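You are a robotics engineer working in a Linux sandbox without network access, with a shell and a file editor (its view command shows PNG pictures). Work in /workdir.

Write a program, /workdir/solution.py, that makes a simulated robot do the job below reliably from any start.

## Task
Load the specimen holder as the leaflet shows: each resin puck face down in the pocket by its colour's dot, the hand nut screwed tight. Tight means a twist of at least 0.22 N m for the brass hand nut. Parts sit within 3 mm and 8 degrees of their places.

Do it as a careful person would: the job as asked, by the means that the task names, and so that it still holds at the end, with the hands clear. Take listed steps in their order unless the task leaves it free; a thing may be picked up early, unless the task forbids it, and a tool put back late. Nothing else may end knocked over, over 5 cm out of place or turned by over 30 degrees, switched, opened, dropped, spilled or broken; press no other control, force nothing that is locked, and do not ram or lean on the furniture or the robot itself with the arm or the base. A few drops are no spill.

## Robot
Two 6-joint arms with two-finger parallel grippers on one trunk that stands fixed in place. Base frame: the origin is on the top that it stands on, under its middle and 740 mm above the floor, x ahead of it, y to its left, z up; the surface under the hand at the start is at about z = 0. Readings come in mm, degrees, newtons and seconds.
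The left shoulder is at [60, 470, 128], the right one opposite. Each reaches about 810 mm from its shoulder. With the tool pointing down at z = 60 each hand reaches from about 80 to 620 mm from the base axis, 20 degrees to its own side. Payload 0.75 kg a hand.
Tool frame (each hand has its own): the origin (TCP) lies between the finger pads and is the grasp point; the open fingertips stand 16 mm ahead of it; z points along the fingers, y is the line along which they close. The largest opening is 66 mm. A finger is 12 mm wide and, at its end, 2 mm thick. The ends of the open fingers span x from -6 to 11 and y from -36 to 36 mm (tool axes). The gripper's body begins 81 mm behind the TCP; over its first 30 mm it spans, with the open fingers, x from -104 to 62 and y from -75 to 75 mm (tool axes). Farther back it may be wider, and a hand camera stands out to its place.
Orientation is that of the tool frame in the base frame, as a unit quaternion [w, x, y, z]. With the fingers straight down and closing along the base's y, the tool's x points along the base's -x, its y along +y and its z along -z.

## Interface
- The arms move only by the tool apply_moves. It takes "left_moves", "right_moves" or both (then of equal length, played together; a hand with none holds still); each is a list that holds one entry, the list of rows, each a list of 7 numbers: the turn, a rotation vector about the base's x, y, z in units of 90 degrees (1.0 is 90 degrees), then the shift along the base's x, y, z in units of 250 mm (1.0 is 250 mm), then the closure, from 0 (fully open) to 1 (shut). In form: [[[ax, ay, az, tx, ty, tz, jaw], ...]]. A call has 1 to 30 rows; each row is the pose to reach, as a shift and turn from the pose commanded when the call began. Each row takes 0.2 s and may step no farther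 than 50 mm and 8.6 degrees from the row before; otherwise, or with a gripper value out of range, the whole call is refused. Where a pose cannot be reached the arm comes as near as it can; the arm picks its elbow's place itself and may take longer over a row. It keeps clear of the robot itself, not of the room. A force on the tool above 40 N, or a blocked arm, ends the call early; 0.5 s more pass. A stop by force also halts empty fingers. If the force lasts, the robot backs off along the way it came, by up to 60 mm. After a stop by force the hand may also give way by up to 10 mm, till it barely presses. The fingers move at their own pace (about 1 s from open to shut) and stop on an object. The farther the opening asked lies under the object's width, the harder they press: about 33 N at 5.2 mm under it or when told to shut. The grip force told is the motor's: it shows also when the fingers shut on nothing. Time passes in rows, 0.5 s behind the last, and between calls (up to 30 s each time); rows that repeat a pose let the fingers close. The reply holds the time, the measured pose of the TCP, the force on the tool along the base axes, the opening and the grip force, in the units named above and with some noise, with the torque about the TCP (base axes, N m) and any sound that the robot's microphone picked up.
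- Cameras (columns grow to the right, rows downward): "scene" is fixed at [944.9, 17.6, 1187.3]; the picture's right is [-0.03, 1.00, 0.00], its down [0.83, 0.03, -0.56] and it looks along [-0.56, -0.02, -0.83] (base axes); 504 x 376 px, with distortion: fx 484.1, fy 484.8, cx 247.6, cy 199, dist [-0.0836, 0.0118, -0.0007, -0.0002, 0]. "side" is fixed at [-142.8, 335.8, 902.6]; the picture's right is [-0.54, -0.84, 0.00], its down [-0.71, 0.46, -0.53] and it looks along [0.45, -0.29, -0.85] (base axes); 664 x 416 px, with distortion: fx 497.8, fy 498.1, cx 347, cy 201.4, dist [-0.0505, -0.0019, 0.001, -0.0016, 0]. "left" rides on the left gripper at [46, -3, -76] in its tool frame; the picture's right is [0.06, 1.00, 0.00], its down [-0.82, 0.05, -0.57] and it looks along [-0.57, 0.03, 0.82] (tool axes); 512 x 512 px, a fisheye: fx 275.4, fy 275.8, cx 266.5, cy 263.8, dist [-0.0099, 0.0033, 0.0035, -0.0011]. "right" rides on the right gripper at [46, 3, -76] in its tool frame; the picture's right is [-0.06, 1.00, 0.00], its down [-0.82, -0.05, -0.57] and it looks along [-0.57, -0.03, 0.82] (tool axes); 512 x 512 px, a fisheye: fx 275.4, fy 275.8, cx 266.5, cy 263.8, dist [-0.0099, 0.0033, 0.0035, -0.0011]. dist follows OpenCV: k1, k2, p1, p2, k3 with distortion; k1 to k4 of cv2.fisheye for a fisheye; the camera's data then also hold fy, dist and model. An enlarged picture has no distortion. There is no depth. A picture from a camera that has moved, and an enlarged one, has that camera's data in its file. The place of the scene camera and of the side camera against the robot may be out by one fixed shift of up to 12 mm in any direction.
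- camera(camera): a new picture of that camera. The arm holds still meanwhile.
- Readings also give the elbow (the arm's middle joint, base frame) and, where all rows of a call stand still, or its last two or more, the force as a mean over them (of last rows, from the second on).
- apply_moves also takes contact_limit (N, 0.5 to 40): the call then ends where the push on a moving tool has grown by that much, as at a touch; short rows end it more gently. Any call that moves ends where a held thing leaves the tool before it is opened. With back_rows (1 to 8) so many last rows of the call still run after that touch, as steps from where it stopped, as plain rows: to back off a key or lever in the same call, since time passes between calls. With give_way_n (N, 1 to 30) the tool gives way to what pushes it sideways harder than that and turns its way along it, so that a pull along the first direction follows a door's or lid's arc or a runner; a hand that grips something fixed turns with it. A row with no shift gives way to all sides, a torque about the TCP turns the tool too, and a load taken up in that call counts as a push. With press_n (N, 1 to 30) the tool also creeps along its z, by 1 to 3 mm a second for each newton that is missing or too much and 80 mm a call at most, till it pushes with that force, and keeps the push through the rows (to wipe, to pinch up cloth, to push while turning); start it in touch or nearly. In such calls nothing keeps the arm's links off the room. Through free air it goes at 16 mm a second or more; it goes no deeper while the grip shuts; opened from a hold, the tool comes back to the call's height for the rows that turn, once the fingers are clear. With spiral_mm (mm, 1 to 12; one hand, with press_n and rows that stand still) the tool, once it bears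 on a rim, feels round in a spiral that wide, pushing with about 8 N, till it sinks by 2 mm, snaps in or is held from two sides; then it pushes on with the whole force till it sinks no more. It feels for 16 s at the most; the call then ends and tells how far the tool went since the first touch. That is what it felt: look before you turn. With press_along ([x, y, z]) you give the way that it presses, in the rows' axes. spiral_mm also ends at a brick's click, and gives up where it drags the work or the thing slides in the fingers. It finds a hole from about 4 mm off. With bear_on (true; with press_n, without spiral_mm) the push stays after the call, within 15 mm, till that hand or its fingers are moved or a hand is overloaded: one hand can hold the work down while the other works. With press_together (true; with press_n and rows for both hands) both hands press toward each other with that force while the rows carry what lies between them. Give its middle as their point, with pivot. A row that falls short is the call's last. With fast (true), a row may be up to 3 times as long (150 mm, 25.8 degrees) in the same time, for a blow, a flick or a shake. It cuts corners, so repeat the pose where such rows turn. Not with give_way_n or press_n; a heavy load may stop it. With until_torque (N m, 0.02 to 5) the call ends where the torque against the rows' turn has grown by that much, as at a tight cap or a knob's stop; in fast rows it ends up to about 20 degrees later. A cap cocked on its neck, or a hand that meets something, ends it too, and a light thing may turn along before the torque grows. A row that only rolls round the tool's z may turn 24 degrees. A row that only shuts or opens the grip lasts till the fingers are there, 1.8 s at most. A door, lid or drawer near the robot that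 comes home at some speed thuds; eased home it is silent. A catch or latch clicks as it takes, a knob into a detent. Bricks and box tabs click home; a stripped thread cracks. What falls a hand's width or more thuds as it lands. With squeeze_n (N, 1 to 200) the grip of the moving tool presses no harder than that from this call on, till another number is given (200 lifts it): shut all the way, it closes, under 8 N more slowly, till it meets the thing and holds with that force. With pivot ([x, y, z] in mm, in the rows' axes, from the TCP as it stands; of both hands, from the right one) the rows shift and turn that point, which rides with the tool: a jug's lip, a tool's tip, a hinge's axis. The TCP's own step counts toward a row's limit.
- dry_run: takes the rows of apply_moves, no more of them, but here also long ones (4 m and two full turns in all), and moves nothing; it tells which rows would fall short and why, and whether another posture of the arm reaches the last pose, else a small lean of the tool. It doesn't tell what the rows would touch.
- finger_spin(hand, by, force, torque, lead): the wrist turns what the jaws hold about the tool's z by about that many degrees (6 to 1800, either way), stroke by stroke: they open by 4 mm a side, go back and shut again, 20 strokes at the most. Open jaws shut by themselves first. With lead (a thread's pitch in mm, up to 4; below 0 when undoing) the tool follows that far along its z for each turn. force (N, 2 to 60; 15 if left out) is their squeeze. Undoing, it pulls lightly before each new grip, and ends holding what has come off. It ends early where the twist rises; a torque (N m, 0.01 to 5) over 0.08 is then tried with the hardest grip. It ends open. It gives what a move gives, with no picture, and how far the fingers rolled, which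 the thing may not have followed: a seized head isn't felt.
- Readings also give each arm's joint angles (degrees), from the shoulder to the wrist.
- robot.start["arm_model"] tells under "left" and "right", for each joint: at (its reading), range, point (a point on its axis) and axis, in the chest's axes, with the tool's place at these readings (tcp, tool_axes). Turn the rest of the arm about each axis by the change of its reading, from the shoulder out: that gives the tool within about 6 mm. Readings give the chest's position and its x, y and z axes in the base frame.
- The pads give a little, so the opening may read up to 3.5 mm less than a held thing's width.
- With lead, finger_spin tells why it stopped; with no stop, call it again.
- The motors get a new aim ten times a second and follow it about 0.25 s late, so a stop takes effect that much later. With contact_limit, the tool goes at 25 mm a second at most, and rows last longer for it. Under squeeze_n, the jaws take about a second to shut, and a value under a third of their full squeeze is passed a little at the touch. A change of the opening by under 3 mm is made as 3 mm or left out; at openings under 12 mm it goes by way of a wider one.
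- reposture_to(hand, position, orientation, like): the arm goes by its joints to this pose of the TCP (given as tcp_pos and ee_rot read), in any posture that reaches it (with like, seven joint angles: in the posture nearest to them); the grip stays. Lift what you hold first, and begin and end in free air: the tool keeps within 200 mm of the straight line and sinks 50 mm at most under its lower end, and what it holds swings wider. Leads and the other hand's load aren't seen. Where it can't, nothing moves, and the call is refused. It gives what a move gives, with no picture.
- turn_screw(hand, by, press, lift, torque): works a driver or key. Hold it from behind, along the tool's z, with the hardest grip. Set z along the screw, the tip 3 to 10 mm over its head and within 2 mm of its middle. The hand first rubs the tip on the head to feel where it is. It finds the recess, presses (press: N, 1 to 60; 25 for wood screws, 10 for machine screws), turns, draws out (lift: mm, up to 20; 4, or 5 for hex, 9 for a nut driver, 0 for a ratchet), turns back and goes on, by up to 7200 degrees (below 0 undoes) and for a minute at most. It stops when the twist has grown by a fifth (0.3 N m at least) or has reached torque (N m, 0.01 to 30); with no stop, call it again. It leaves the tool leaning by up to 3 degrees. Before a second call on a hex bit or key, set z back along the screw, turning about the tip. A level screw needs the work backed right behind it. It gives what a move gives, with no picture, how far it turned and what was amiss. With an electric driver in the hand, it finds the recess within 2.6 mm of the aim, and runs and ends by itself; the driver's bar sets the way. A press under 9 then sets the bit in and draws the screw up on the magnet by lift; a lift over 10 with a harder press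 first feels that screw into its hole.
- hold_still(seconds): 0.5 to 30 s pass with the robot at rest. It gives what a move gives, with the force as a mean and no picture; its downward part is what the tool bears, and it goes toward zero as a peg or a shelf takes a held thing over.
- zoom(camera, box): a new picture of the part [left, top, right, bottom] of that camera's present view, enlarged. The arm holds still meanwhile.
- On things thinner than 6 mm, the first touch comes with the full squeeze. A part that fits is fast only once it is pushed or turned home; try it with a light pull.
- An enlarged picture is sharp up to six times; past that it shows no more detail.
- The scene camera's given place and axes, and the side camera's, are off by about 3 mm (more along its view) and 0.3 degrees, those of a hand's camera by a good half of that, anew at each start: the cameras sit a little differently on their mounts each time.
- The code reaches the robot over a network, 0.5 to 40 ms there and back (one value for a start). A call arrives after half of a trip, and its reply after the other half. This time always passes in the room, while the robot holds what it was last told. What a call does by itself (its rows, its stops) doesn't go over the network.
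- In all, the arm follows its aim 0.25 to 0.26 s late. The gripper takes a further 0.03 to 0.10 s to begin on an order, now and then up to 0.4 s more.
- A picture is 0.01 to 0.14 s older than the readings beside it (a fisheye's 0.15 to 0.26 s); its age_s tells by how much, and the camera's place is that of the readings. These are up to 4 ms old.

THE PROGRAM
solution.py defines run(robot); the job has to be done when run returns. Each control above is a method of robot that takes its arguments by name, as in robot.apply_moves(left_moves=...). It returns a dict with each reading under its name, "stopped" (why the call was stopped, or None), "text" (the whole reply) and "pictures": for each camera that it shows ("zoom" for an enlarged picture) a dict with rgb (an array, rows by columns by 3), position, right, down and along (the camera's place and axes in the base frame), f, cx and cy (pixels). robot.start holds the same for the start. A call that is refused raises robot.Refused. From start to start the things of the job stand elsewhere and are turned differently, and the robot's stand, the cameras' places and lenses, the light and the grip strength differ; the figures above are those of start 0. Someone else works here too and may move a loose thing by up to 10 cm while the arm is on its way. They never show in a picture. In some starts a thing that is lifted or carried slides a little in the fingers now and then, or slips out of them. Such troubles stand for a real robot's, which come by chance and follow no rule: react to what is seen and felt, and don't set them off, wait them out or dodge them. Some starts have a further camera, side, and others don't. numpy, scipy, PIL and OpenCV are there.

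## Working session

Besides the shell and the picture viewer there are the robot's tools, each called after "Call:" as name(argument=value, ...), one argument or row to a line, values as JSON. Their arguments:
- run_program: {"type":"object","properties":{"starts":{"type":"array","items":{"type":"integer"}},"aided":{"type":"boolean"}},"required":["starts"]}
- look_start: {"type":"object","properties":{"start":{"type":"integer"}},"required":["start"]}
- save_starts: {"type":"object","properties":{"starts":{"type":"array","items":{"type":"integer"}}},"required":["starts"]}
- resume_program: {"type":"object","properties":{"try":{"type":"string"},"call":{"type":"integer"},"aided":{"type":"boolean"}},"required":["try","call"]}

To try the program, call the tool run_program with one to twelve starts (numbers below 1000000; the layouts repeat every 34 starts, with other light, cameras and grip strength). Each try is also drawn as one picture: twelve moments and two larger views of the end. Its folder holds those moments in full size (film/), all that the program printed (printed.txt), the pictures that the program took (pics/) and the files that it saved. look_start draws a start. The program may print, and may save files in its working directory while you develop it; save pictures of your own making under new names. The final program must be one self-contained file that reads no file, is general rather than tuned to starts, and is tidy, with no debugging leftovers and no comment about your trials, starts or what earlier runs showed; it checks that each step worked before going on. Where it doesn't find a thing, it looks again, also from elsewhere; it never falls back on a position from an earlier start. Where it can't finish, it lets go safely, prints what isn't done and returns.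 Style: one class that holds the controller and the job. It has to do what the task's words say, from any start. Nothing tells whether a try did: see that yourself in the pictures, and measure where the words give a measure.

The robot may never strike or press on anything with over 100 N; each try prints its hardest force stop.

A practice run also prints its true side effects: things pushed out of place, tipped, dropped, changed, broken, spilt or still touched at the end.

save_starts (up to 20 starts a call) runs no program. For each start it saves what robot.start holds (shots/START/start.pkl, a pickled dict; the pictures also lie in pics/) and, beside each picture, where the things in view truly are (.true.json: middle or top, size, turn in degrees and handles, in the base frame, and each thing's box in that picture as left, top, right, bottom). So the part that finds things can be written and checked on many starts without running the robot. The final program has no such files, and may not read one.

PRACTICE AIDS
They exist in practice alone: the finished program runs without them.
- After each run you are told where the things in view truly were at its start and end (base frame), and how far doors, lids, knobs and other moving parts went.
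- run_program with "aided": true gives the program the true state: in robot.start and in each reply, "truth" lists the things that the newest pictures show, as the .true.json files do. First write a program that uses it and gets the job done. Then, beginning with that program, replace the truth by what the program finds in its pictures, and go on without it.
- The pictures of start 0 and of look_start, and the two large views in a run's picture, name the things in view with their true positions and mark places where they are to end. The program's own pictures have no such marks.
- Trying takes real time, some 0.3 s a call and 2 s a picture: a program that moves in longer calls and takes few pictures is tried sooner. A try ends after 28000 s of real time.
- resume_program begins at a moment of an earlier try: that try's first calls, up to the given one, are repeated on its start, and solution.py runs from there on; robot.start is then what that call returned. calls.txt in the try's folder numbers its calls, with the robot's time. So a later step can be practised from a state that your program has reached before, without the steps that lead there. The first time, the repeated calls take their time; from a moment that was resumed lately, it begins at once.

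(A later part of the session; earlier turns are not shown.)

```bash
cd /workdir; cat src/a_geometry.py src/b_shapes.py
```

```text
"""Load the specimen holder: pocket disc, six pucks, three pins, pressure plate, hand nut.

The hand cameras first survey the bench, which also calibrates both arms against the large
parts. Each part is then looked at closely, stood upright if need be, gripped, measured in the
fingers, lowered into its place and checked. Lengths are in mm and angles in degrees; poses are
4 x 4 matrices in the base frame, and twists are (x, y, z, turn x, turn y, turn z).
"""
from functools import lru_cache
from itertools import product
from types import SimpleNamespace as Record

import cv2
import numpy as np
from numpy.linalg import inv, norm
from scipy.ndimage import gaussian_filter1d
from scipy.optimize import least_squares, linear_sum_assignment
from scipy.spatial import ConvexHull
from scipy.spatial.transform import Rotation


# ------------------------------------------------------------------ poses

def shift(x=0.0, y=0.0, z=0.0):
    x, y, z = np.broadcast_arrays(x, y, z)
    pose = np.tile(np.eye(4), x.shape + (1, 1))
    pose[..., :3, 3] = np.stack([x, y, z], -1)
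    return pose


def turn(axis, degrees):
    angle = np.radians(degrees)
    i, j = {"x": (1, 2), "y": (2, 0), "z": (0, 1)}[axis]
    pose = np.tile(np.eye(4), np.shape(angle) + (1, 1))
    pose[..., i, i] = pose[..., j, j] = np.cos(angle)
    pose[..., j, i] = np.sin(angle)
    pose[..., i, j] = -np.sin(angle)
    return pose


def pose_of(rotation, position):
    pose = shift(*position)
    pose[:3, :3] = rotation.as_matrix()
    return pose


def from_twist(twist):
    return pose_of(Rotation.from_rotvec(np.radians(twist[3:])), twist[:3])


def to_twist(pose):
    return np.concatenate([pose[..., :3, 3], Rotation.from_matrix(pose[..., :3, :3]).as_rotvec(degrees=True)], -1)


def twisted(pose, twist, middle):
    """The pose after a twist in its own axes about the given point."""
    return pose @ shift(*middle) @ from_twist(twist) @ shift(*-middle)


def carry(pose, points):
    return np.asarray(points, float) @ np.swapaxes(pose[..., :3, :3], -1, -2) + pose[..., None, :3, 3]


def unit(vectors):
    return vectors / (norm(vectors, axis=-1, keepdims=True) + 1e-12)


def polar(radius, degrees):
    return radius * np.stack([np.cos(np.radians(degrees)), np.sin(np.radians(degrees))], -1)


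def bearing(vector):
    return np.degrees(np.arctan2(vector[..., 1], vector[..., 0]))


def wrap(degrees, period=360.0):
    return (degrees + period / 2) % period - period / 2


def ramp(value, low, high):
    return np.clip((value - low) / (high - low), 0, 1)


def deadened(vector, width):
    """The vector, faded out where it is shorter than about the width."""
    return vector * ramp(norm(vector), 0.6 * width, 1.4 * width)


def shares(count):
    """So many shares of a way, from just after its start to its end."""
    return np.arange(1, count + 1) / count


def eased(share):
    return share * share * (3 - 2 * share)


def yaw_of(pose):
    return np.degrees(np.arctan2(pose[..., 1, 0] - pose[..., 0, 1], pose[..., 0, 0] + pose[..., 1, 1]))


def tilt_of(pose):
    return np.degrees(np.arccos(np.clip(pose[..., 2, 2], -1, 1)))


def lean_of(tool):
    return 180 - tilt_of(tool)


def levelled(pose, z):
    return shift(*pose[:2, 3], z) @ turn("z", yaw_of(pose))


def spun_like(pose, other):
    """The pose, turned about its own z to be as like the other as it can."""
    return pose @ turn("z", yaw_of(inv(pose) @ other))


# ------------------------------------------------------------------ the arms

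HANDS = ("left", "right")
SIDE = {"left": 1, "right": -1}
OTHER = {"left": "right", "right": "left"}
SHOULDER = {hand: np.array([60.0, 470.0 * side, 128.0]) for hand, side in SIDE.items()}
UPPER_ARM, ELBOW_OFFSET, FOREARM, WRIST_TO_TCP = 300.0, 60.0, 300.0, 200.0
DOWN = turn("y", 180)
FULL_OPENING = 66.0

# Sections of a finger in the tool frame: z, least x, most x, inner face, outer face.
FINGER = np.array([[16, 0, 10, -1.3, 1], [0, -6, 12, 0, 8], [-38, -21, 20, 4, 24],
                   [-52, -27, 28, 5.5, 26], [-74, -27, 30, 6.5, 28]], float)

# The gripper's rail, its wrist and the two camera housings, as ranges of x, y and z.
HAND_BOXES = np.array([[[-20, 30], [-76, 76], [-99, -74]], [[-38, 36], [-36, 36], [-230, -100]],
                       [[-113, -62], [-25, 25], [-137, -96]], [[43, 63], [-10, 10], [-96, -76]]], float)


def forward(hand, joints):
    """Tool pose for the joint angles (base, shoulder, elbow, forearm roll, wrist, tool roll)."""
    q = np.moveaxis(joints, -1, 0)
    return (shift(*SHOULDER[hand]) @ turn("z", q[0]) @ turn("y", q[1])
            @ shift(ELBOW_OFFSET, 0, UPPER_ARM) @ turn("y", q[2]) @ shift(z=FOREARM)
            @ turn("z", q[3]) @ turn("y", q[4]) @ turn("z", q[5]) @ shift(z=WRIST_TO_TCP))


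def inverse(hand, pose):
    """Elbow-up joint angles for tool poses; beyond its reach the arm comes out stretched."""
    wrist = pose[..., :3, 3] - WRIST_TO_TCP * pose[..., :3, 2] - SHOULDER[hand]
    upper, offset = np.hypot(UPPER_ARM, ELBOW_OFFSET), np.arctan2(ELBOW_OFFSET, UPPER_ARM)
    cosine = ((wrist ** 2).sum(-1) - upper ** 2 - FOREARM ** 2) / (2 * upper * FOREARM)
    bend = np.arccos(np.clip(cosine, -1, 1))
    slope = (np.arctan2(norm(wrist[..., :2], axis=-1), wrist[..., 2])
             - np.arctan2(FOREARM * np.sin(bend), upper + FOREARM * np.cos(bend)))
    base, shoulder, elbow = bearing(wrist), np.degrees(slope - offset), np.degrees(bend + offset)
    rest = turn("y", -shoulder - elbow) @ turn("z", -base) @ pose
    roll = np.degrees(np.arctan2(rest[..., 2, 1], -rest[..., 2, 0]))
    return np.stack([base, shoulder, elbow, bearing(rest[..., :3, 2]), tilt_of(rest), roll], -1)


def friction_lag(joints):
    """How far each joint stays from its command while its angle grows, and while it shrinks."""
    upper, fore = np.radians(joints[..., 1]), np.radians(joints[..., 1] + joints[..., 2])
    lever = UPPER_ARM * np.sin(upper) + ELBOW_OFFSET * np.cos(upper) + FOREARM * np.sin(fore)
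    lag = np.tile([[-0.15, 0.1, 0.03, -0.28, -0.27, -0.22], [0.15, 0, 0.95, 0.28, 0.22, 0.22]],
                  lever.shape + (1, 1))
    lag[..., 1, 1] = np.maximum(0.0045 * lever - 0.25, 0.4)
    return lag


def strain(hand, joints):
    """The cost of a posture: it grows toward the arm's limits and is infinite beyond them."""
    base, shoulder, elbow, forearm, wrist, roll = np.moveaxis(joints, -1, 0)
    nearness = np.stack([ramp(SIDE[hand] * base, -66, -75), ramp(shoulder, 55, 66), ramp(elbow, 62, 31),
                         ramp(elbow, 140, 160), ramp(abs(forearm), 70, 140), ramp(wrist, 35, 15),
                         ramp(wrist, 108, 122), ramp(abs(roll), 140, 168)])
    return np.where(nearness.max(0) < 1, 5 * (nearness ** 3).sum(0) + abs(roll) / 200, np.inf)


def finger_points(opening, side, heights=FINGER[:, 0]):
    sections = np.transpose([np.interp(np.negative(heights), -FINGER[:, 0], column) for column in FINGER.T])
    return np.array([[x, side * (opening / 2 + y), z] for z, x0, x1, inner, outer in sections
                     for x in (x0, (x0 + x1) / 2, x1) for y in (inner, outer)])


@lru_cache
def hand_points(opening):
    """Points all over a gripper, in the tool frame."""
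    heights = (16, 12, 7, 2, -4, -12, -21, -31, -42, -54, -66)
    boxes = [np.stack(np.meshgrid(*[np.linspace(low, high, int((high - low) / 26) + 2) for low, high in box]), -1)
             for box in HAND_BOXES]
    return np.vstack([finger_points(opening, side, heights) for side in (-1, 1)]
                     + [box.reshape(-1, 3) for box in boxes])


# ------------------------------------------------------------------ the things

def rim(radius, z, at=(0, 0), half=(0, 0)):
    """Corners of a level circle or, with half sides, of a rectangle with round corners."""
    around = polar(1.0, np.arange(3.75, 360, 7.5))
    flat = np.add(at, radius * around + np.sign(around) * half)
    return np.column_stack([flat, np.full(len(flat), float(z))])


def solid(profile, at=(0, 0), half=(0, 0)):
    """A convex piece of a thing, given by (radius, z) pairs."""
    radii, heights = np.transpose(profile)
    return Record(at=np.array(at, float), half=np.array(half, float), radius=radii.max(),
                  low=heights.min(), high=heights.max(),
                  cloud=np.vstack([rim(radius, z, at, half) for radius, z in profile]))


def trace(corners, step):
    """Evenly spaced points along a closed polygon, each with its tangent."""
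    closed = np.vstack([corners, corners[:1]])
    sides = np.diff(closed, axis=0)
    run = np.r_[0, np.cumsum(norm(sides, axis=1))]
    count = max(10, int(run[-1] / step))
    places = (np.arange(count) + 0.5) * run[-1] / count
    index = np.searchsorted(run, places) - 1
    tangents = unit(sides[index])
    return np.hstack([closed[index] + tangents * (places - run[index])[:, None], tangents])


def shape(solids, above=(), below=(), holes=(), step=1.5, period=None):
    """A thing's solids, the lines that show from above and from below, and its through holes."""
    above = list(above) + [rim(radius, high, at) for at, radius, _, high in holes]
    lines = [np.vstack([np.zeros((0, 6))] + [trace(line, step) for line in side]) for side in (above, below)]
    bores = [Record(at=at, radius=radius, depth=high - low, edges=trace(rim(radius, low, at), step))
             for at, radius, low, high in holes if radius > 5]
    cloud = np.vstack([piece.cloud for piece in solids])
    return Record(solids=solids, above=lines[0], below=lines[1], bores=bores, step=step, period=period,
                  cloud=cloud, reach=norm(cloud, axis=1).max(),
                  middle=np.array([0, 0, (solids[0].low + solids[0].high) / 2]))


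POCKETS = polar(52, np.arange(0, 360, 60))
DOTS = polar(74, np.arange(0, 360, 60))
PIN_HOLES = polar(64, np.array([30, 150, 270]))
DOWEL = polar(68, 90)
BOARD_TOP, BASE_TOP, DOWEL_TOP, STUD_TOP = 18.0, 12.0, 28.2, 75.0
DISC_TOP, PUCK_HEIGHT, SPIGOT, PIN_HEIGHT, PLATE_HEIGHT = 10.0, 24.0, 9.0, 40.0, 20.0

SHAPES = {
    "base": shape([solid([(12, 0.6), (12, 11.2)], half=(73, 73)),
                   solid([(4.8, BASE_TOP), (4.8, 73), (4, STUD_TOP)]),
                   solid([(2.8, BASE_TOP), (2.8, 22), (1.3, DOWEL_TOP)], DOWEL)],
                  [rim(4, STUD_TOP)], step=4, period=90),
    "disc": shape([solid([(80, 0), (80, 9.5)]), solid([(14.9, 10.5), (14.9, 22)])],
                  [rim(79.8, 9.7), rim(14.3, 22), rim(5.3, 22.5)] + [rim(4.7, 10.1, at) for at in DOTS],
                  holes=[(at, 15.7, 0.2, 9.1) for at in POCKETS] + [(at, 4.3, 0, 9.3) for at in PIN_HOLES]
                  + [(DOWEL, 3.4, 0, 9.4)], step=4, period=60),
    "plate": shape([solid([(76, 0.75), (76, 5.25)]), solid([(14.8, 6.4), (14.8, 19.2)])],
                   [rim(14.2, 19.4), rim(5.4, 19.5)],
                   holes=[(at, 8, 0.9, 5.1) for at in POCKETS] + [(at, 6.55, 0.9, 5.1) for at in PIN_HOLES],
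                   step=4, period=60),
    "board": shape([solid([(8, 0), (8, BOARD_TOP)], half=(102, 117))],
                   [rim(8, BOARD_TOP, half=(102, 117))], step=8, period=180),
    "leaflet": shape([solid([(1, -25), (1, 0)], (152, 0), (152, 220))]),
    "trunk": shape([solid([(50, 0), (50, 1000)])]
                   + [solid([(105, 0), (105, 220)], shoulder[:2]) for shoulder in SHOULDER.values()]),
    "hand": shape([solid([(1, z[0]), (1, z[1])], (x.mean(), 0), (np.ptp(x) / 2, y[1])) for x, y, z in HAND_BOXES]
                  + [solid([(8, -74), (8, 10)], (3, 0), (4, 18))]),
    "puck": shape([solid([(14.2, 0), (15, 0.8), (15, PUCK_HEIGHT - 0.8), (14.2, PUCK_HEIGHT)])],
                  [rim(14.6, PUCK_HEIGHT - 0.4)], [rim(14.6, 0.4)]),
    "pin": shape([solid([(6, SPIGOT), (6, 35), (3.5, PIN_HEIGHT)]), solid([(2.8, 0), (3.9, 1.5), (3.9, SPIGOT)])],
                 [rim(3.5, PIN_HEIGHT)], step=1),
    "nut": shape([solid([(17.7, 4), (17.7, 16)]), solid([(13, 0), (13, 4)])],
                 [rim(17.3, 16), rim(5, 16)], [rim(13, 0), rim(5, 0)]),
}

# How a small part may rest: its slant, the span of headings, and how many of these are fitted.
POSTURES = {"puck": ((0, 1, 1), (45, 360, 4), (90, 180, 4)), "pin": ((0, 1, 1), (45, 360, 1), (90, 360, 1)),
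            "nut": ((0, 1, 1), (30, 360, 1), (60, 360, 1), (90, 180, 1))}


def lining(form, offset):
    """Points that lie by the offset outside of a small part's main solid; below zero is inside."""
    body = form.solids[0]
    side = [rim(body.radius + offset, z)[::4] for z in np.linspace(body.low + 3, body.high - 3, 3)]
    return np.vstack(side + [rim(0.6 * body.radius, z)[::8] for z in (body.low - 1.5 * offset, body.high + 1.5 * offset)])


def flipped(form, pose):
    return twisted(pose, np.array([0, 0, 0, 180, 0, 0]), form.middle)


def resting(form, slant):
    """The pose in which a small part, slanted so, touches the ground under the origin."""
    pose = turn("y", -slant) @ shift(*-form.middle)
    return shift(z=-carry(pose, form.cloud)[:, 2].min()) @ pose


def distance(form, points):
    """Signed distance of points, given in a thing's frame, from the thing."""
    least = np.inf
    for piece in form.solids:
        aside = norm(np.maximum(abs(points[..., :2] - piece.at) - piece.half, 0), axis=-1) - piece.radius
        along = np.maximum(piece.low - points[..., 2], points[..., 2] - piece.high)
        least = np.minimum(least, np.hypot(np.maximum(aside, 0), np.maximum(along, 0))
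                           + np.minimum(np.maximum(aside, along), 0))
    inside = np.flatnonzero(least < 0)
    for bore in form.bores:
        least[inside[norm(points[inside, :2] - bore.at, axis=1) < bore.radius]] = 0
    return least


def outline(piece, eye, step):
    """Points and tangents of a solid's silhouette as seen from the eye, in the thing's frame."""
    rays = piece.cloud - eye
    ahead = unit(rays.mean(0))
    right = unit(np.cross(ahead, np.eye(3)[np.argmin(abs(ahead))]))
    flat = rays @ np.column_stack([right, np.cross(ahead, right)]) / np.maximum(rays @ ahead, 1)[:, None]
    return trace(piece.cloud[cv2.convexHull(np.float32(flat * 1e3), returnPoints=False)[:, 0]], step)


def behind(solids, points, eye, margin):
    """Which points the solids, grown by the margin, hide from the eye; all in the thing's frame."""
    rays = eye - points
    rays[abs(rays[:, 2]) < 1e-6, 2] = 1e-6
    hidden = np.zeros(len(points), bool)
    for piece in solids:
        ends = (np.array([[piece.low - margin], [piece.high + margin]]) - points[:, 2]) / rays[:, 2]
        first, last = np.maximum(ends.min(0), 0), np.minimum(ends.max(0), 1)
        start = points[:, :2] - piece.at
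        nearest = -(start * rays[:, :2]).sum(1) / ((rays[:, :2] ** 2).sum(1) + 1e-9)
        flat = start + np.minimum(np.maximum(nearest, first), last)[:, None] * rays[:, :2]
        gap = norm(np.maximum(abs(flat) - piece.half, 0), axis=1) - piece.radius
        hidden |= (first < last) & (gap < margin)
    return hidden


def edges_of(form, eye):
    """The edges of a shape that the eye sees when nothing else is in the way."""
    edges = np.vstack([outline(piece, eye, form.step) for piece in form.solids]
                      + [form.above[form.above[:, 2] < eye[2] - 8], form.below[form.below[:, 2] > eye[2] + 8]])
    found = [edges[~behind(form.solids, edges[:, :3], eye, -0.95)]]
    for bore in form.bores:
        rays = eye - bore.edges[:, :3]
        mouth = bore.edges[:, :3] + rays * bore.depth / np.maximum(rays[:, 2:], 1)
        found.append(bore.edges[(norm(mouth[:, :2] - bore.at, axis=1) < bore.radius - 1)
                                & ~behind(form.solids[1:], mouth, eye, 0)])
    return np.vstack(found)
```

```bash
cd /workdir; cat src/c_pictures.py src/d_class.py src/e_fit.py
```

```text
# ------------------------------------------------------------------ pictures

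def lens_of(picture):
    return Record(focal=np.array([picture["f"], picture.get("fy", picture["f"])]),
                  centre=np.array([picture["cx"], picture["cy"]]),
                  fisheye=np.r_[picture["dist"][::-1], 1] if picture.get("model") == "fisheye" else None)


def to_pixels(view, points):
    """Pixels of points given in the camera's frame."""
    if view.fisheye is None:
        flat = points[..., :2] / np.maximum(points[..., 2:], 1e-3)
    else:
        radius = np.hypot(points[..., 0], points[..., 1]) + 1e-9
        angle = np.arctan2(radius, points[..., 2])
        flat = points[..., :2] * (angle * np.polyval(view.fisheye, angle ** 2) / radius)[..., None]
    return flat * view.focal + view.centre


def to_rays(view, pixels):
    """Unit rays of pixels, in the camera's frame."""
    flat = (pixels - view.centre) / view.focal
    if view.fisheye is None:
        return unit(np.concatenate([flat, np.ones_like(flat[..., :1])], -1))
    angle = radius = norm(flat, axis=-1, keepdims=True)
    for _ in range(3):
        angle = radius / np.polyval(view.fisheye, angle ** 2)
    return np.concatenate([unit(flat) * np.sin(angle), np.cos(angle)], -1)


def sample(image, pixels):
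    """The image's values at any array of pixels, zero outside of it."""
    flat = np.float32(np.clip(pixels, -9, 9999)).reshape(-1, 2)
    padded = np.vstack([flat, np.zeros((1024 - len(flat) % 1024, 2), np.float32)])
    values = cv2.remap(image, padded.reshape(-1, 1024, 2), None, cv2.INTER_LINEAR)
    return values.reshape(len(padded), -1)[:len(flat)].reshape(pixels.shape[:-1] + image.shape[2:])


TONE_AXES = np.float32([[1 / 3, 1 / 3, 1 / 3], [1, -1, 0], [0.5, 0.5, -1]])


def tone_of(rgb):
    """Log brightness, red against green and yellow against blue."""
    return np.log(np.float32(rgb) + 25) @ TONE_AXES.T


# Each colour's hue in the plane of the two colour tones, and how strong it is at the least.
HUES = {"red": (28, 0.25), "yellow": (79, 0.35), "green": (173, 0.12), "blue": (-120, 0.22), "brass": (74, 0.27)}
COLOURS = ("red", "yellow", "green", "blue", "black", "white")


def likeness(tone, colour):
    """How well tones, taken against the table's, suit a colour: from 0 to 1."""
    if colour in HUES:
        hue, least = HUES[colour]
        along, across = tone[..., 1:] @ polar(1, hue), tone[..., 1:] @ polar(1, hue + 90)
        return ramp(along, least, 1.6 * least) * np.exp(-0.5 * (across / (0.05 + 0.12 * abs(along))) ** 2)
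    grey = np.exp(-0.5 * (norm(np.maximum(tone[..., 1:], -0.4 * tone[..., 1:]), axis=-1) / 0.1) ** 2)
    return grey * (ramp(tone[..., 0], -0.55, -1.0) if colour == "black" else ramp(tone[..., 0], -0.3, 0.25))


def clear_pixels(view, opening):
    """Mask of the picture without the fingers, the gripper's body and the dark corners."""
    height, width = view.rgb.shape[:2]
    grid = np.stack(np.meshgrid(np.arange(0.5, width, 2), np.arange(0.5, height, 2)), -1)
    rays = to_rays(view, grid)
    clear = (rays[..., 2] > 0.5) & (rays[..., 1] < 0.68)
    rays = rays @ view.mount[:3, :3].T
    for side in (-1, 1):
        faces = ConvexHull(finger_points(opening, side)).equations
        slope = rays @ faces[:, :3].T
        crossing = (1.5 - faces[:, 3] - faces[:, :3] @ view.mount[:3, 3]) / (slope + 1e-12)
        enter = np.where(slope < 0, crossing, 0).max(-1)
        clear &= enter > np.where(slope > 0, crossing, np.inf).min(-1)
    clear = cv2.resize(np.uint8(clear), (width, height), interpolation=cv2.INTER_NEAREST)
    return 255 * cv2.erode(clear, np.ones((5, 5), np.uint8), borderValue=0)


def is_clear(view, pixels):
    return sample(view.clear, pixels) > 250


def project_edges(view, pose, edges):
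    """Pixels and picture normals of edges, for a thing's pose in the camera's frame."""
    points = carry(pose, edges[:, :3])
    pixels = to_pixels(view, points)
    along = unit(to_pixels(view, points + 0.2 * edges[:, 3:] @ pose[:3, :3].T) - pixels)
    return pixels, along[:, ::-1] * [1, -1]


def probe(view, pixels, normals, reach):
    """Offset to the likeliest edge within reach along each normal, and that edge's strength."""
    width = max(0.9, reach / 7)
    count = int(2 * reach / width) + 4
    offsets = np.arange(-count, count + 1) * width / 2
    line = pixels[:, None] + offsets[:, None] * normals[:, None]
    aside = 1.5 * width * normals[:, None, ::-1] * [1, -1]
    profile = sum(np.float32(sample(view.rgb, line + k * aside)) for k in (-1, 0, 1)) / 3 + 25
    profile = profile / profile.mean(1, keepdims=True) @ TONE_AXES.T
    strength = 5 * norm(gaussian_filter1d(profile, 2, axis=1, order=1, mode="nearest"), axis=2)
    left, middle, right = strength[:, :-2], strength[:, 1:-1], strength[:, 2:]
    peaks = middle * ((middle >= left) & (middle > right) & (abs(offsets[1:-1]) <= reach))
    best = np.argmax(peaks * np.exp(-2 * (offsets[1:-1] / reach) ** 2), axis=1)
    at = np.arange(len(best)), best
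    fine = (left[at] - right[at]) / np.minimum(left[at] - 2 * middle[at] + right[at], -1e-9)
    return offsets[1:-1][best] + np.clip(fine, -1, 1) * width / 4, peaks[at]


def pixel_slopes(view, pose, points, normals, middle):
    """How far the points move along their normals for a twist of the thing about its middle."""
    seen = carry(pose, points)
    pixels = to_pixels(view, seen)
    push = np.column_stack([((to_pixels(view, seen + 0.01 * pose[:3, k]) - pixels) * normals).sum(1)
                            for k in range(3)]) / 0.01
    return np.hstack([push, np.radians(np.cross(points - middle, push))])


def line_field(tone, clear):
    """Each pixel's edge direction as a doubled angle, with a length that saturates."""
    dx, dy = (cv2.Sobel(tone, cv2.CV_32F, k, 1 - k, scale=1 / 8) for k in (1, 0))
    field = np.dstack([(dx * dx - dy * dy).sum(2), 2 * (dx * dy).sum(2)])
    size = np.sqrt(norm(field, axis=2, keepdims=True)) + 1e-6
    inner = cv2.erode(np.uint8(clear), np.ones((3, 3), np.uint8))
    return field / (size * (size + 0.025)) * inner[..., None]


def stencil(edges, yaw, cell):
    """Level edges, turned by yaw, as a sparse line field."""
    rotation = turn("z", yaw)[:2, :2]
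    places = np.rint(edges[:, :2] @ rotation.T / cell).astype(int)
    half = int(norm(edges[:, :2], axis=1).max() / cell) + 2
    image = np.zeros((2 * half + 1, 2 * half + 1, 2), np.float32)
    np.add.at(image, (places[:, 1] + half, places[:, 0] + half), -polar(1, 2 * (bearing(edges[:, 3:]) + yaw)))
    return image / len(edges)


def level_grid(low, high, z, cell):
    """Points of a level rectangle; columns run along x and rows along y."""
    x, y = np.meshgrid(np.arange(low[0], high[0], cell), np.arange(low[1], high[1], cell))
    return np.dstack([x, y, np.full_like(x, z)]).astype(float)


def blob_map(image, radius):
    """By how much each spot of about this radius stands out above all that lies around it."""
    image = cv2.GaussianBlur(image, (0, 0), 0.35 * radius)
    half = int(radius + 4)
    ring = cv2.circle(np.zeros((2 * half + 1,) * 2, np.float32), (half, half), half, 1)
    mean, square = (cv2.filter2D(image ** power, -1, ring / ring.sum()) for power in (1, 2))
    return image - mean - 0.7 * np.sqrt(np.maximum(square - mean ** 2, 0))


def peaks_of(score, count, apart):
    """Row and column of the highest peaks that lie at least so many cells apart."""
    score, found = np.float32(score), []
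    for _ in range(count):
        row, column = np.unravel_index(np.argmax(score), score.shape)
        found.append((row, column))
        score = cv2.circle(score.copy(), (int(column), int(row)), int(apart), -1e9, -1)
    return found


# ------------------------------------------------------------------ the controller and the job

BENCH = np.array([[100.0, -500.0], [540.0, 500.0]])
LARGE = {"base": 0.0, "disc": BOARD_TOP, "plate": BOARD_TOP}

# Spread of an arm's unknown errors: joint zeros, the camera's seat, the foot's height and tilt.
ERROR_SPREAD = np.array([0.8, 0.6, 0.6, 2.5, 2.5, 2.5, 1.2, 1.2, 1.8, 0.15, 0.15, 0.15, 1, 0.25, 0.25])


# Survey poses of the left hand, mirrored for the right: x, y, z, yaw, lean ahead, lean aside.
SURVEY = [(340, 240, 215, 0, -10, 0), (400, 270, 180, 50, -15, 0), (330, 170, 130, -25, 10, 15),
          (330, 30, 190, -40, -5, 0), (290, 50, 170, -120, 5, 0), (230, 210, 190, -135, -15, 0),
          (260, 310, 170, -80, 0, 0), (330, 330, 200, 20, 10, 0)]
REST = {hand: shift(270, 440 * side, 250) @ DOWN for hand, side in SIDE.items()}


# Where the middle of a picture lies in the tool frame, for a close look and for one from afar.
CLOSE, AFAR = np.array([-26.0, 0, 78]), np.array([-205.0, 0, 135])

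PINS = ("first pin", "second pin", "third pin")
PUCKS = tuple(colour + " puck" for colour in COLOURS)
STAGES = (("disc",), PUCKS, PINS, ("plate",), ("nut",))

# For each kind of part: its width in the fingers, the heights at which it can be gripped, how far
# the tool may lean from its axis to put it in, how far it slides in, and the slants to set it down at.
HANDLING = {
    "disc": Record(width=30, heights=(17.5, 20), lean=45, entry=63, slants=(0,)),
    "plate": Record(width=30, heights=(13.5, 16), lean=45, entry=39, slants=(0,)),
    "puck": Record(width=30, heights=(17.5, 20, 12, 6.5), lean=35, entry=10, slants=(0, 12, 24, 90, 180)),
    "pin": Record(width=12, heights=(27,), lean=60, entry=9, slants=(0, 90)),
    "nut": Record(width=36, heights=(10, 7), lean=0, entry=19, slants=(0, 12, 24, 90, 180)),
}
AROUND = turn("z", np.arange(0, 360, 15))
GAPS = np.array([9, 5.5, 3.5])
HOVER = 45.0
CONTACT = 6.5


def kind_of(name):
    return name.split()[-1]


def colour_of(name):
    return name.split()[0] if name in PUCKS else "brass"


class Setback(Exception):
    """A step that did not work out this time."""


class Loader:
    def __init__(self, robot):
        self.robot = robot
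        self.reading = robot.start
        self.things = {}
        self.seated = ["base"]
        self.pockets = {}
        self.arms = {}
        for hand in HANDS:
            picture = robot.start["pictures"][hand]
            self.arms[hand] = Record(
                mount=inv(self.read_pose(hand)) @ self.picture_pose(picture), lens=lens_of(picture),
                size=len(picture["rgb"]), white=np.zeros(3, np.float32), error=np.zeros(len(ERROR_SPREAD)),
                command=None, closure=0.0, held=None, grip=None)
            self.add(hand, "hand", self.tool(hand))
        self.add("trunk", "trunk", np.eye(4))

    # -------------------------------------------------------------- where the hands and cameras are

    def read_pose(self, hand):
        w, x, y, z = self.reading[hand + "_ee_rot"]
        return pose_of(Rotation.from_quat([x, y, z, w]), self.reading[hand + "_tcp_pos"])

    @staticmethod
    def picture_pose(picture):
        axes = np.column_stack([picture["right"], picture["down"], picture["along"]])
        return pose_of(Rotation.from_matrix(axes), picture["position"])

    def stand(self, hand):
        """Where the arm's foot truly is against where it is meant to be."""
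        z, roll, pitch = self.arms[hand].error[12:]
        return twisted(np.eye(4), np.array([0, 0, z, roll, pitch, 0]), SHOULDER[hand])

    def true_pose(self, hand, joints):
        return self.stand(hand) @ forward(hand, joints + self.arms[hand].error[:6])

    def joints_for(self, hand, pose):
        """The joint readings at which the tool truly has this pose."""
        return inverse(hand, inv(self.stand(hand)) @ pose) - self.arms[hand].error[:6]

    def joints(self, hand):
        return inverse(hand, self.read_pose(hand))

    def tool(self, hand):
        return self.true_pose(hand, self.joints(hand))

    def camera_seat(self, hand):
        return self.arms[hand].mount @ from_twist(self.arms[hand].error[6:12])

    def eye(self, view):
        return self.true_pose(view.hand, view.joints) @ self.camera_seat(view.hand)

    def make_view(self, hand, picture):
        tool = self.picture_pose(picture) @ inv(self.arms[hand].mount)
        view = Record(hand=hand, rgb=picture["rgb"], joints=inverse(hand, tool),
                      mount=self.camera_seat(hand), **vars(lens_of(picture)))
        view.clear = clear_pixels(view, self.reading[hand + "_opening"])
        return view

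    def pixels(self, view, points):
        return to_pixels(view, carry(inv(self.eye(view)), points))

    # -------------------------------------------------------------- fitting shapes to pictures

    def hidden(self, points, eye, but):
        """Which points the known things, but for the named ones, hide from the eye."""
        hidden = np.zeros(len(points), bool)
        for name, thing in self.things.items():
            if name not in but:
                back = inv(thing.pose)
                hidden |= behind(thing.form.solids, carry(back, points), carry(back, [eye])[0], thing.margin)
        return hidden

    def measure(self, name, form, pose, view, reach):
        """Offsets in mm from the shape's visible edges to the edges in one view."""
        eye = self.eye(view)
        seen = inv(eye) @ pose
        origin = inv(seen)[:3, 3]
        edges = edges_of(form, origin)
        total = len(edges)
        pixels, normals = project_edges(view, seen, edges)
        keep = is_clear(view, pixels) & ~self.hidden(carry(pose, edges[:, :3]), eye[:3, 3], (name, view.hand, "trunk"))
        if keep.sum() < 8:
            return None
        points, pixels, normals = edges[keep, :3], pixels[keep], normals[keep]
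        scale = view.focal[0] / np.median(norm(points - origin, axis=1))
        offsets, strength = probe(view, pixels, normals, max(2.0, reach * scale))
        return Record(offsets=offsets / scale, trust=strength ** 2 / (strength ** 2 + 0.05 ** 2),
                      slopes=pixel_slopes(view, seen, points, normals, form.middle) / scale,
                      noise=np.hypot(0.5 / scale, 0.15), reach=max(2.0 / scale, reach),
                      share=len(points) / total, pixels=pixels)

    def fit(self, name, form, pose, views, spread, reaches, slack=0.5):
        """Pull a pose onto the edges in the views.

        The spread tells how far each part of the pose may be off, and the slack how far each
        view's own place may be. Gives the pose, the share of edges that agree and how much of
        the shape was in sight.
        """
        weights = np.r_[spread, np.full(3 * len(views), slack)] ** -2.0
        state = np.zeros(len(weights))
        for reach in reaches:
            now = twisted(pose, state[:6], form.middle)
            seen = [(k, self.measure(name, form, now @ shift(*state[6 + 3 * k:9 + 3 * k]), view, reach))
                    for k, view in enumerate(views)]
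            seen = [(k, edges) for k, edges in seen if edges]
            if not seen:
                return Record(pose=pose, quality=0.0, share=0.0)
            slopes = np.vstack([np.hstack([e.slopes, np.kron(np.eye(len(views))[k], e.slopes[:, :3])])
                                for k, e in seen])
            offsets = np.concatenate([e.offsets for _, e in seen])
            trust = np.concatenate([e.trust for _, e in seen])
            noise, span, worth = np.vstack([np.tile([e.noise, e.reach, 30 * e.share / len(e.offsets)],
                                                    (len(e.offsets), 1)) for _, e in seen]).T
            step = np.zeros(len(state))
            for width in (span / 2, span / 3, span / 4, span / 4):
                weight = worth * trust / noise ** 2 / (1 + ((offsets - slopes @ step) / width) ** 2) ** 2
                information = (slopes.T * weight) @ slopes
                step = np.linalg.solve(information + np.diag(weights),
                                       (slopes.T * weight) @ offsets - weights * state)
            state += step
        agree = trust * (abs(offsets - slopes @ step) < 1.8 * noise)
        return Record(pose=twisted(pose, state[:6], form.middle), quality=np.average(agree, weights=worth),
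                      share=sum(e.share for _, e in seen), information=information[:6, :6])

    def plan_view(self, view, grid, steep=0.55):
        """Tones of the grid's points in a view, and which of them it shows steeply from above."""
        eye = self.eye(view)
        pixels = to_pixels(view, carry(inv(eye), grid))
        shown = is_clear(view, pixels) & (unit(eye[:3, 3] - grid)[..., 2] > steep)
        return tone_of(sample(view.rgb, pixels)) - self.arms[view.hand].white, shown

    def match_level(self, form, views, area, foot, yaws, sizes=(1,), count=1, apart=40):
        """Likely poses of a large flat thing that has its middle within the area."""
        body, cell = form.solids[0], 2.0
        edges = np.vstack([trace(rim(body.radius, body.high, half=body.half), form.step),
                           form.above[abs(form.above[:, 2] - body.high) < 1]])
        border = body.radius + norm(body.half) + 10
        grid = level_grid(area[0] - border, area[1] + border, foot + body.high, cell)
        plans = [self.plan_view(view, grid) for view in views]
        field = sum(line_field(*plan) for plan in plans) / np.maximum(sum(c for _, c in plans), 1)[..., None]
        field = cv2.GaussianBlur(np.float32(field), (0, 0), 1.3)
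        best, turned = np.full(grid.shape[:2], -1.0), np.zeros(grid.shape[:2])
        for yaw in yaws:
            for size in sizes:
                pattern = stencil(edges, yaw, cell / size)
                half = len(pattern) // 2
                score = cv2.matchTemplate(np.pad(field, [(half, half)] * 2 + [(0, 0)]), pattern, cv2.TM_CCORR)
                turned[score > best] = yaw
                best = np.maximum(best, score)
        best[((grid[..., :2] < area[0]) | (grid[..., :2] > area[1])).any(-1)] = -1
        return [shift(*grid[at][:2], foot) @ turn("z", turned[at]) for at in peaks_of(best, count, apart / cell)]

    # -------------------------------------------------------------- calibration

    def sight(self, name, view, search):
        """A large part's pose in one camera's frame, however wrong that camera's place is."""
        form = SHAPES[name]
        if name not in self.things:
            guesses = self.match_level(form, [view], BENCH + [[80, 100], [-80, -100]], LARGE[name],
                                       np.arange(0, form.period, 5), (0.94, 1, 1.06), count=2)
        elif search:
            pose = self.things[name].pose
            guesses = self.match_level(form, [view], pose[:2, 3] + np.array([[-55], [55]]), LARGE[name],
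                                       yaw_of(pose) + np.arange(-8, 9, 4), (0.95, 1, 1.05))
        else:
            guesses = [self.things[name].pose]
        reaches = (8, 8, 6, 5, 4, 3, 2, 1.5, 1) if search else (4, 3, 2, 1.5, 1)
        fits = [self.fit(name, form, guess, [view], [20, 20, 20, 6, 6, 6], reaches, 0.01) for guess in guesses]
        best = max(fits, key=lambda fit: fit.quality * min(fit.share, 0.7))
        steep = unit(self.eye(view)[:3, 3] - best.pose[:3, 3])[2] > 0.65
        if best.quality < 0.6 or best.share < 0.6 or tilt_of(best.pose) > 12 or not steep:
            return None
        if name not in self.things:
            self.add(name, name, shift(*best.pose[:2, 3], LARGE[name]) @ turn("z", yaw_of(best.pose)))
        spread = inv(best.information + 1e-3 * np.eye(6)) + np.diag([0.3, 0.3, 0.3, 0.15, 0.15, 0.1]) ** 2
        return Record(name=name, view=view, seen=inv(self.eye(view)) @ best.pose,
                      whiten=np.linalg.cholesky(inv(spread)).T)

    def calibrate(self, sightings):
        """Find the arms' errors and the large parts' places that explain all the sightings."""
        sightings = sorted(sightings, key=lambda s: s.view.hand)
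        names = sorted({s.name for s in sightings})
        joints = [np.reshape([s.view.joints for s in sightings if s.view.hand == hand], (-1, 6)) for hand in HANDS]
        which = [names.index(s.name) for s in sightings]
        middles = np.array([shift(*SHAPES[s.name].middle) for s in sightings])
        periods = np.array([SHAPES[s.name].period for s in sightings])
        seen, whiten = np.array([s.seen for s in sightings]), np.array([s.whiten for s in sightings])

        def residuals(values):
            errors, places = np.split(values.copy(), [2 * len(ERROR_SPREAD)])
            errors, (x, y, z, yaw) = errors.reshape(2, -1), places.reshape(-1, 4).T
            poses = shift(x, y, z) @ turn("z", yaw)
            for name, pose in zip(names, poses):
                self.things[name].pose = pose
            for hand, error in zip(HANDS, errors):
                self.arms[hand].error = error
            found = np.concatenate([self.true_pose(hand, q) @ self.camera_seat(hand)
                                    for hand, q in zip(HANDS, joints)]) @ seen
            apart = yaw_of(found) - yaw[which]
            alike = poses[which] @ turn("z", apart - wrap(apart, periods))
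            miss = np.einsum("kij,kj->ki", whiten, to_twist(inv(found @ middles) @ alike @ middles))
            miss /= (1 + (miss ** 2).sum(1, keepdims=True) / 16) ** 0.4
            return np.r_[(errors / ERROR_SPREAD).ravel(), miss.ravel(),
                         np.arcsinh(5 * (z - [LARGE[name] for name in names]))]

        start = np.concatenate([self.arms[hand].error for hand in HANDS]
                               + [np.r_[self.things[n].pose[:3, 3], yaw_of(self.things[n].pose)] for n in names])
        residuals(least_squares(residuals, start, method="lm", ftol=1e-3, max_nfev=8 * len(start)).x)

    def add(self, name, kind, pose):
        self.things[name] = Record(kind=kind, form=SHAPES[kind], pose=pose, margin=3 if kind == "hand" else -0.5)
```

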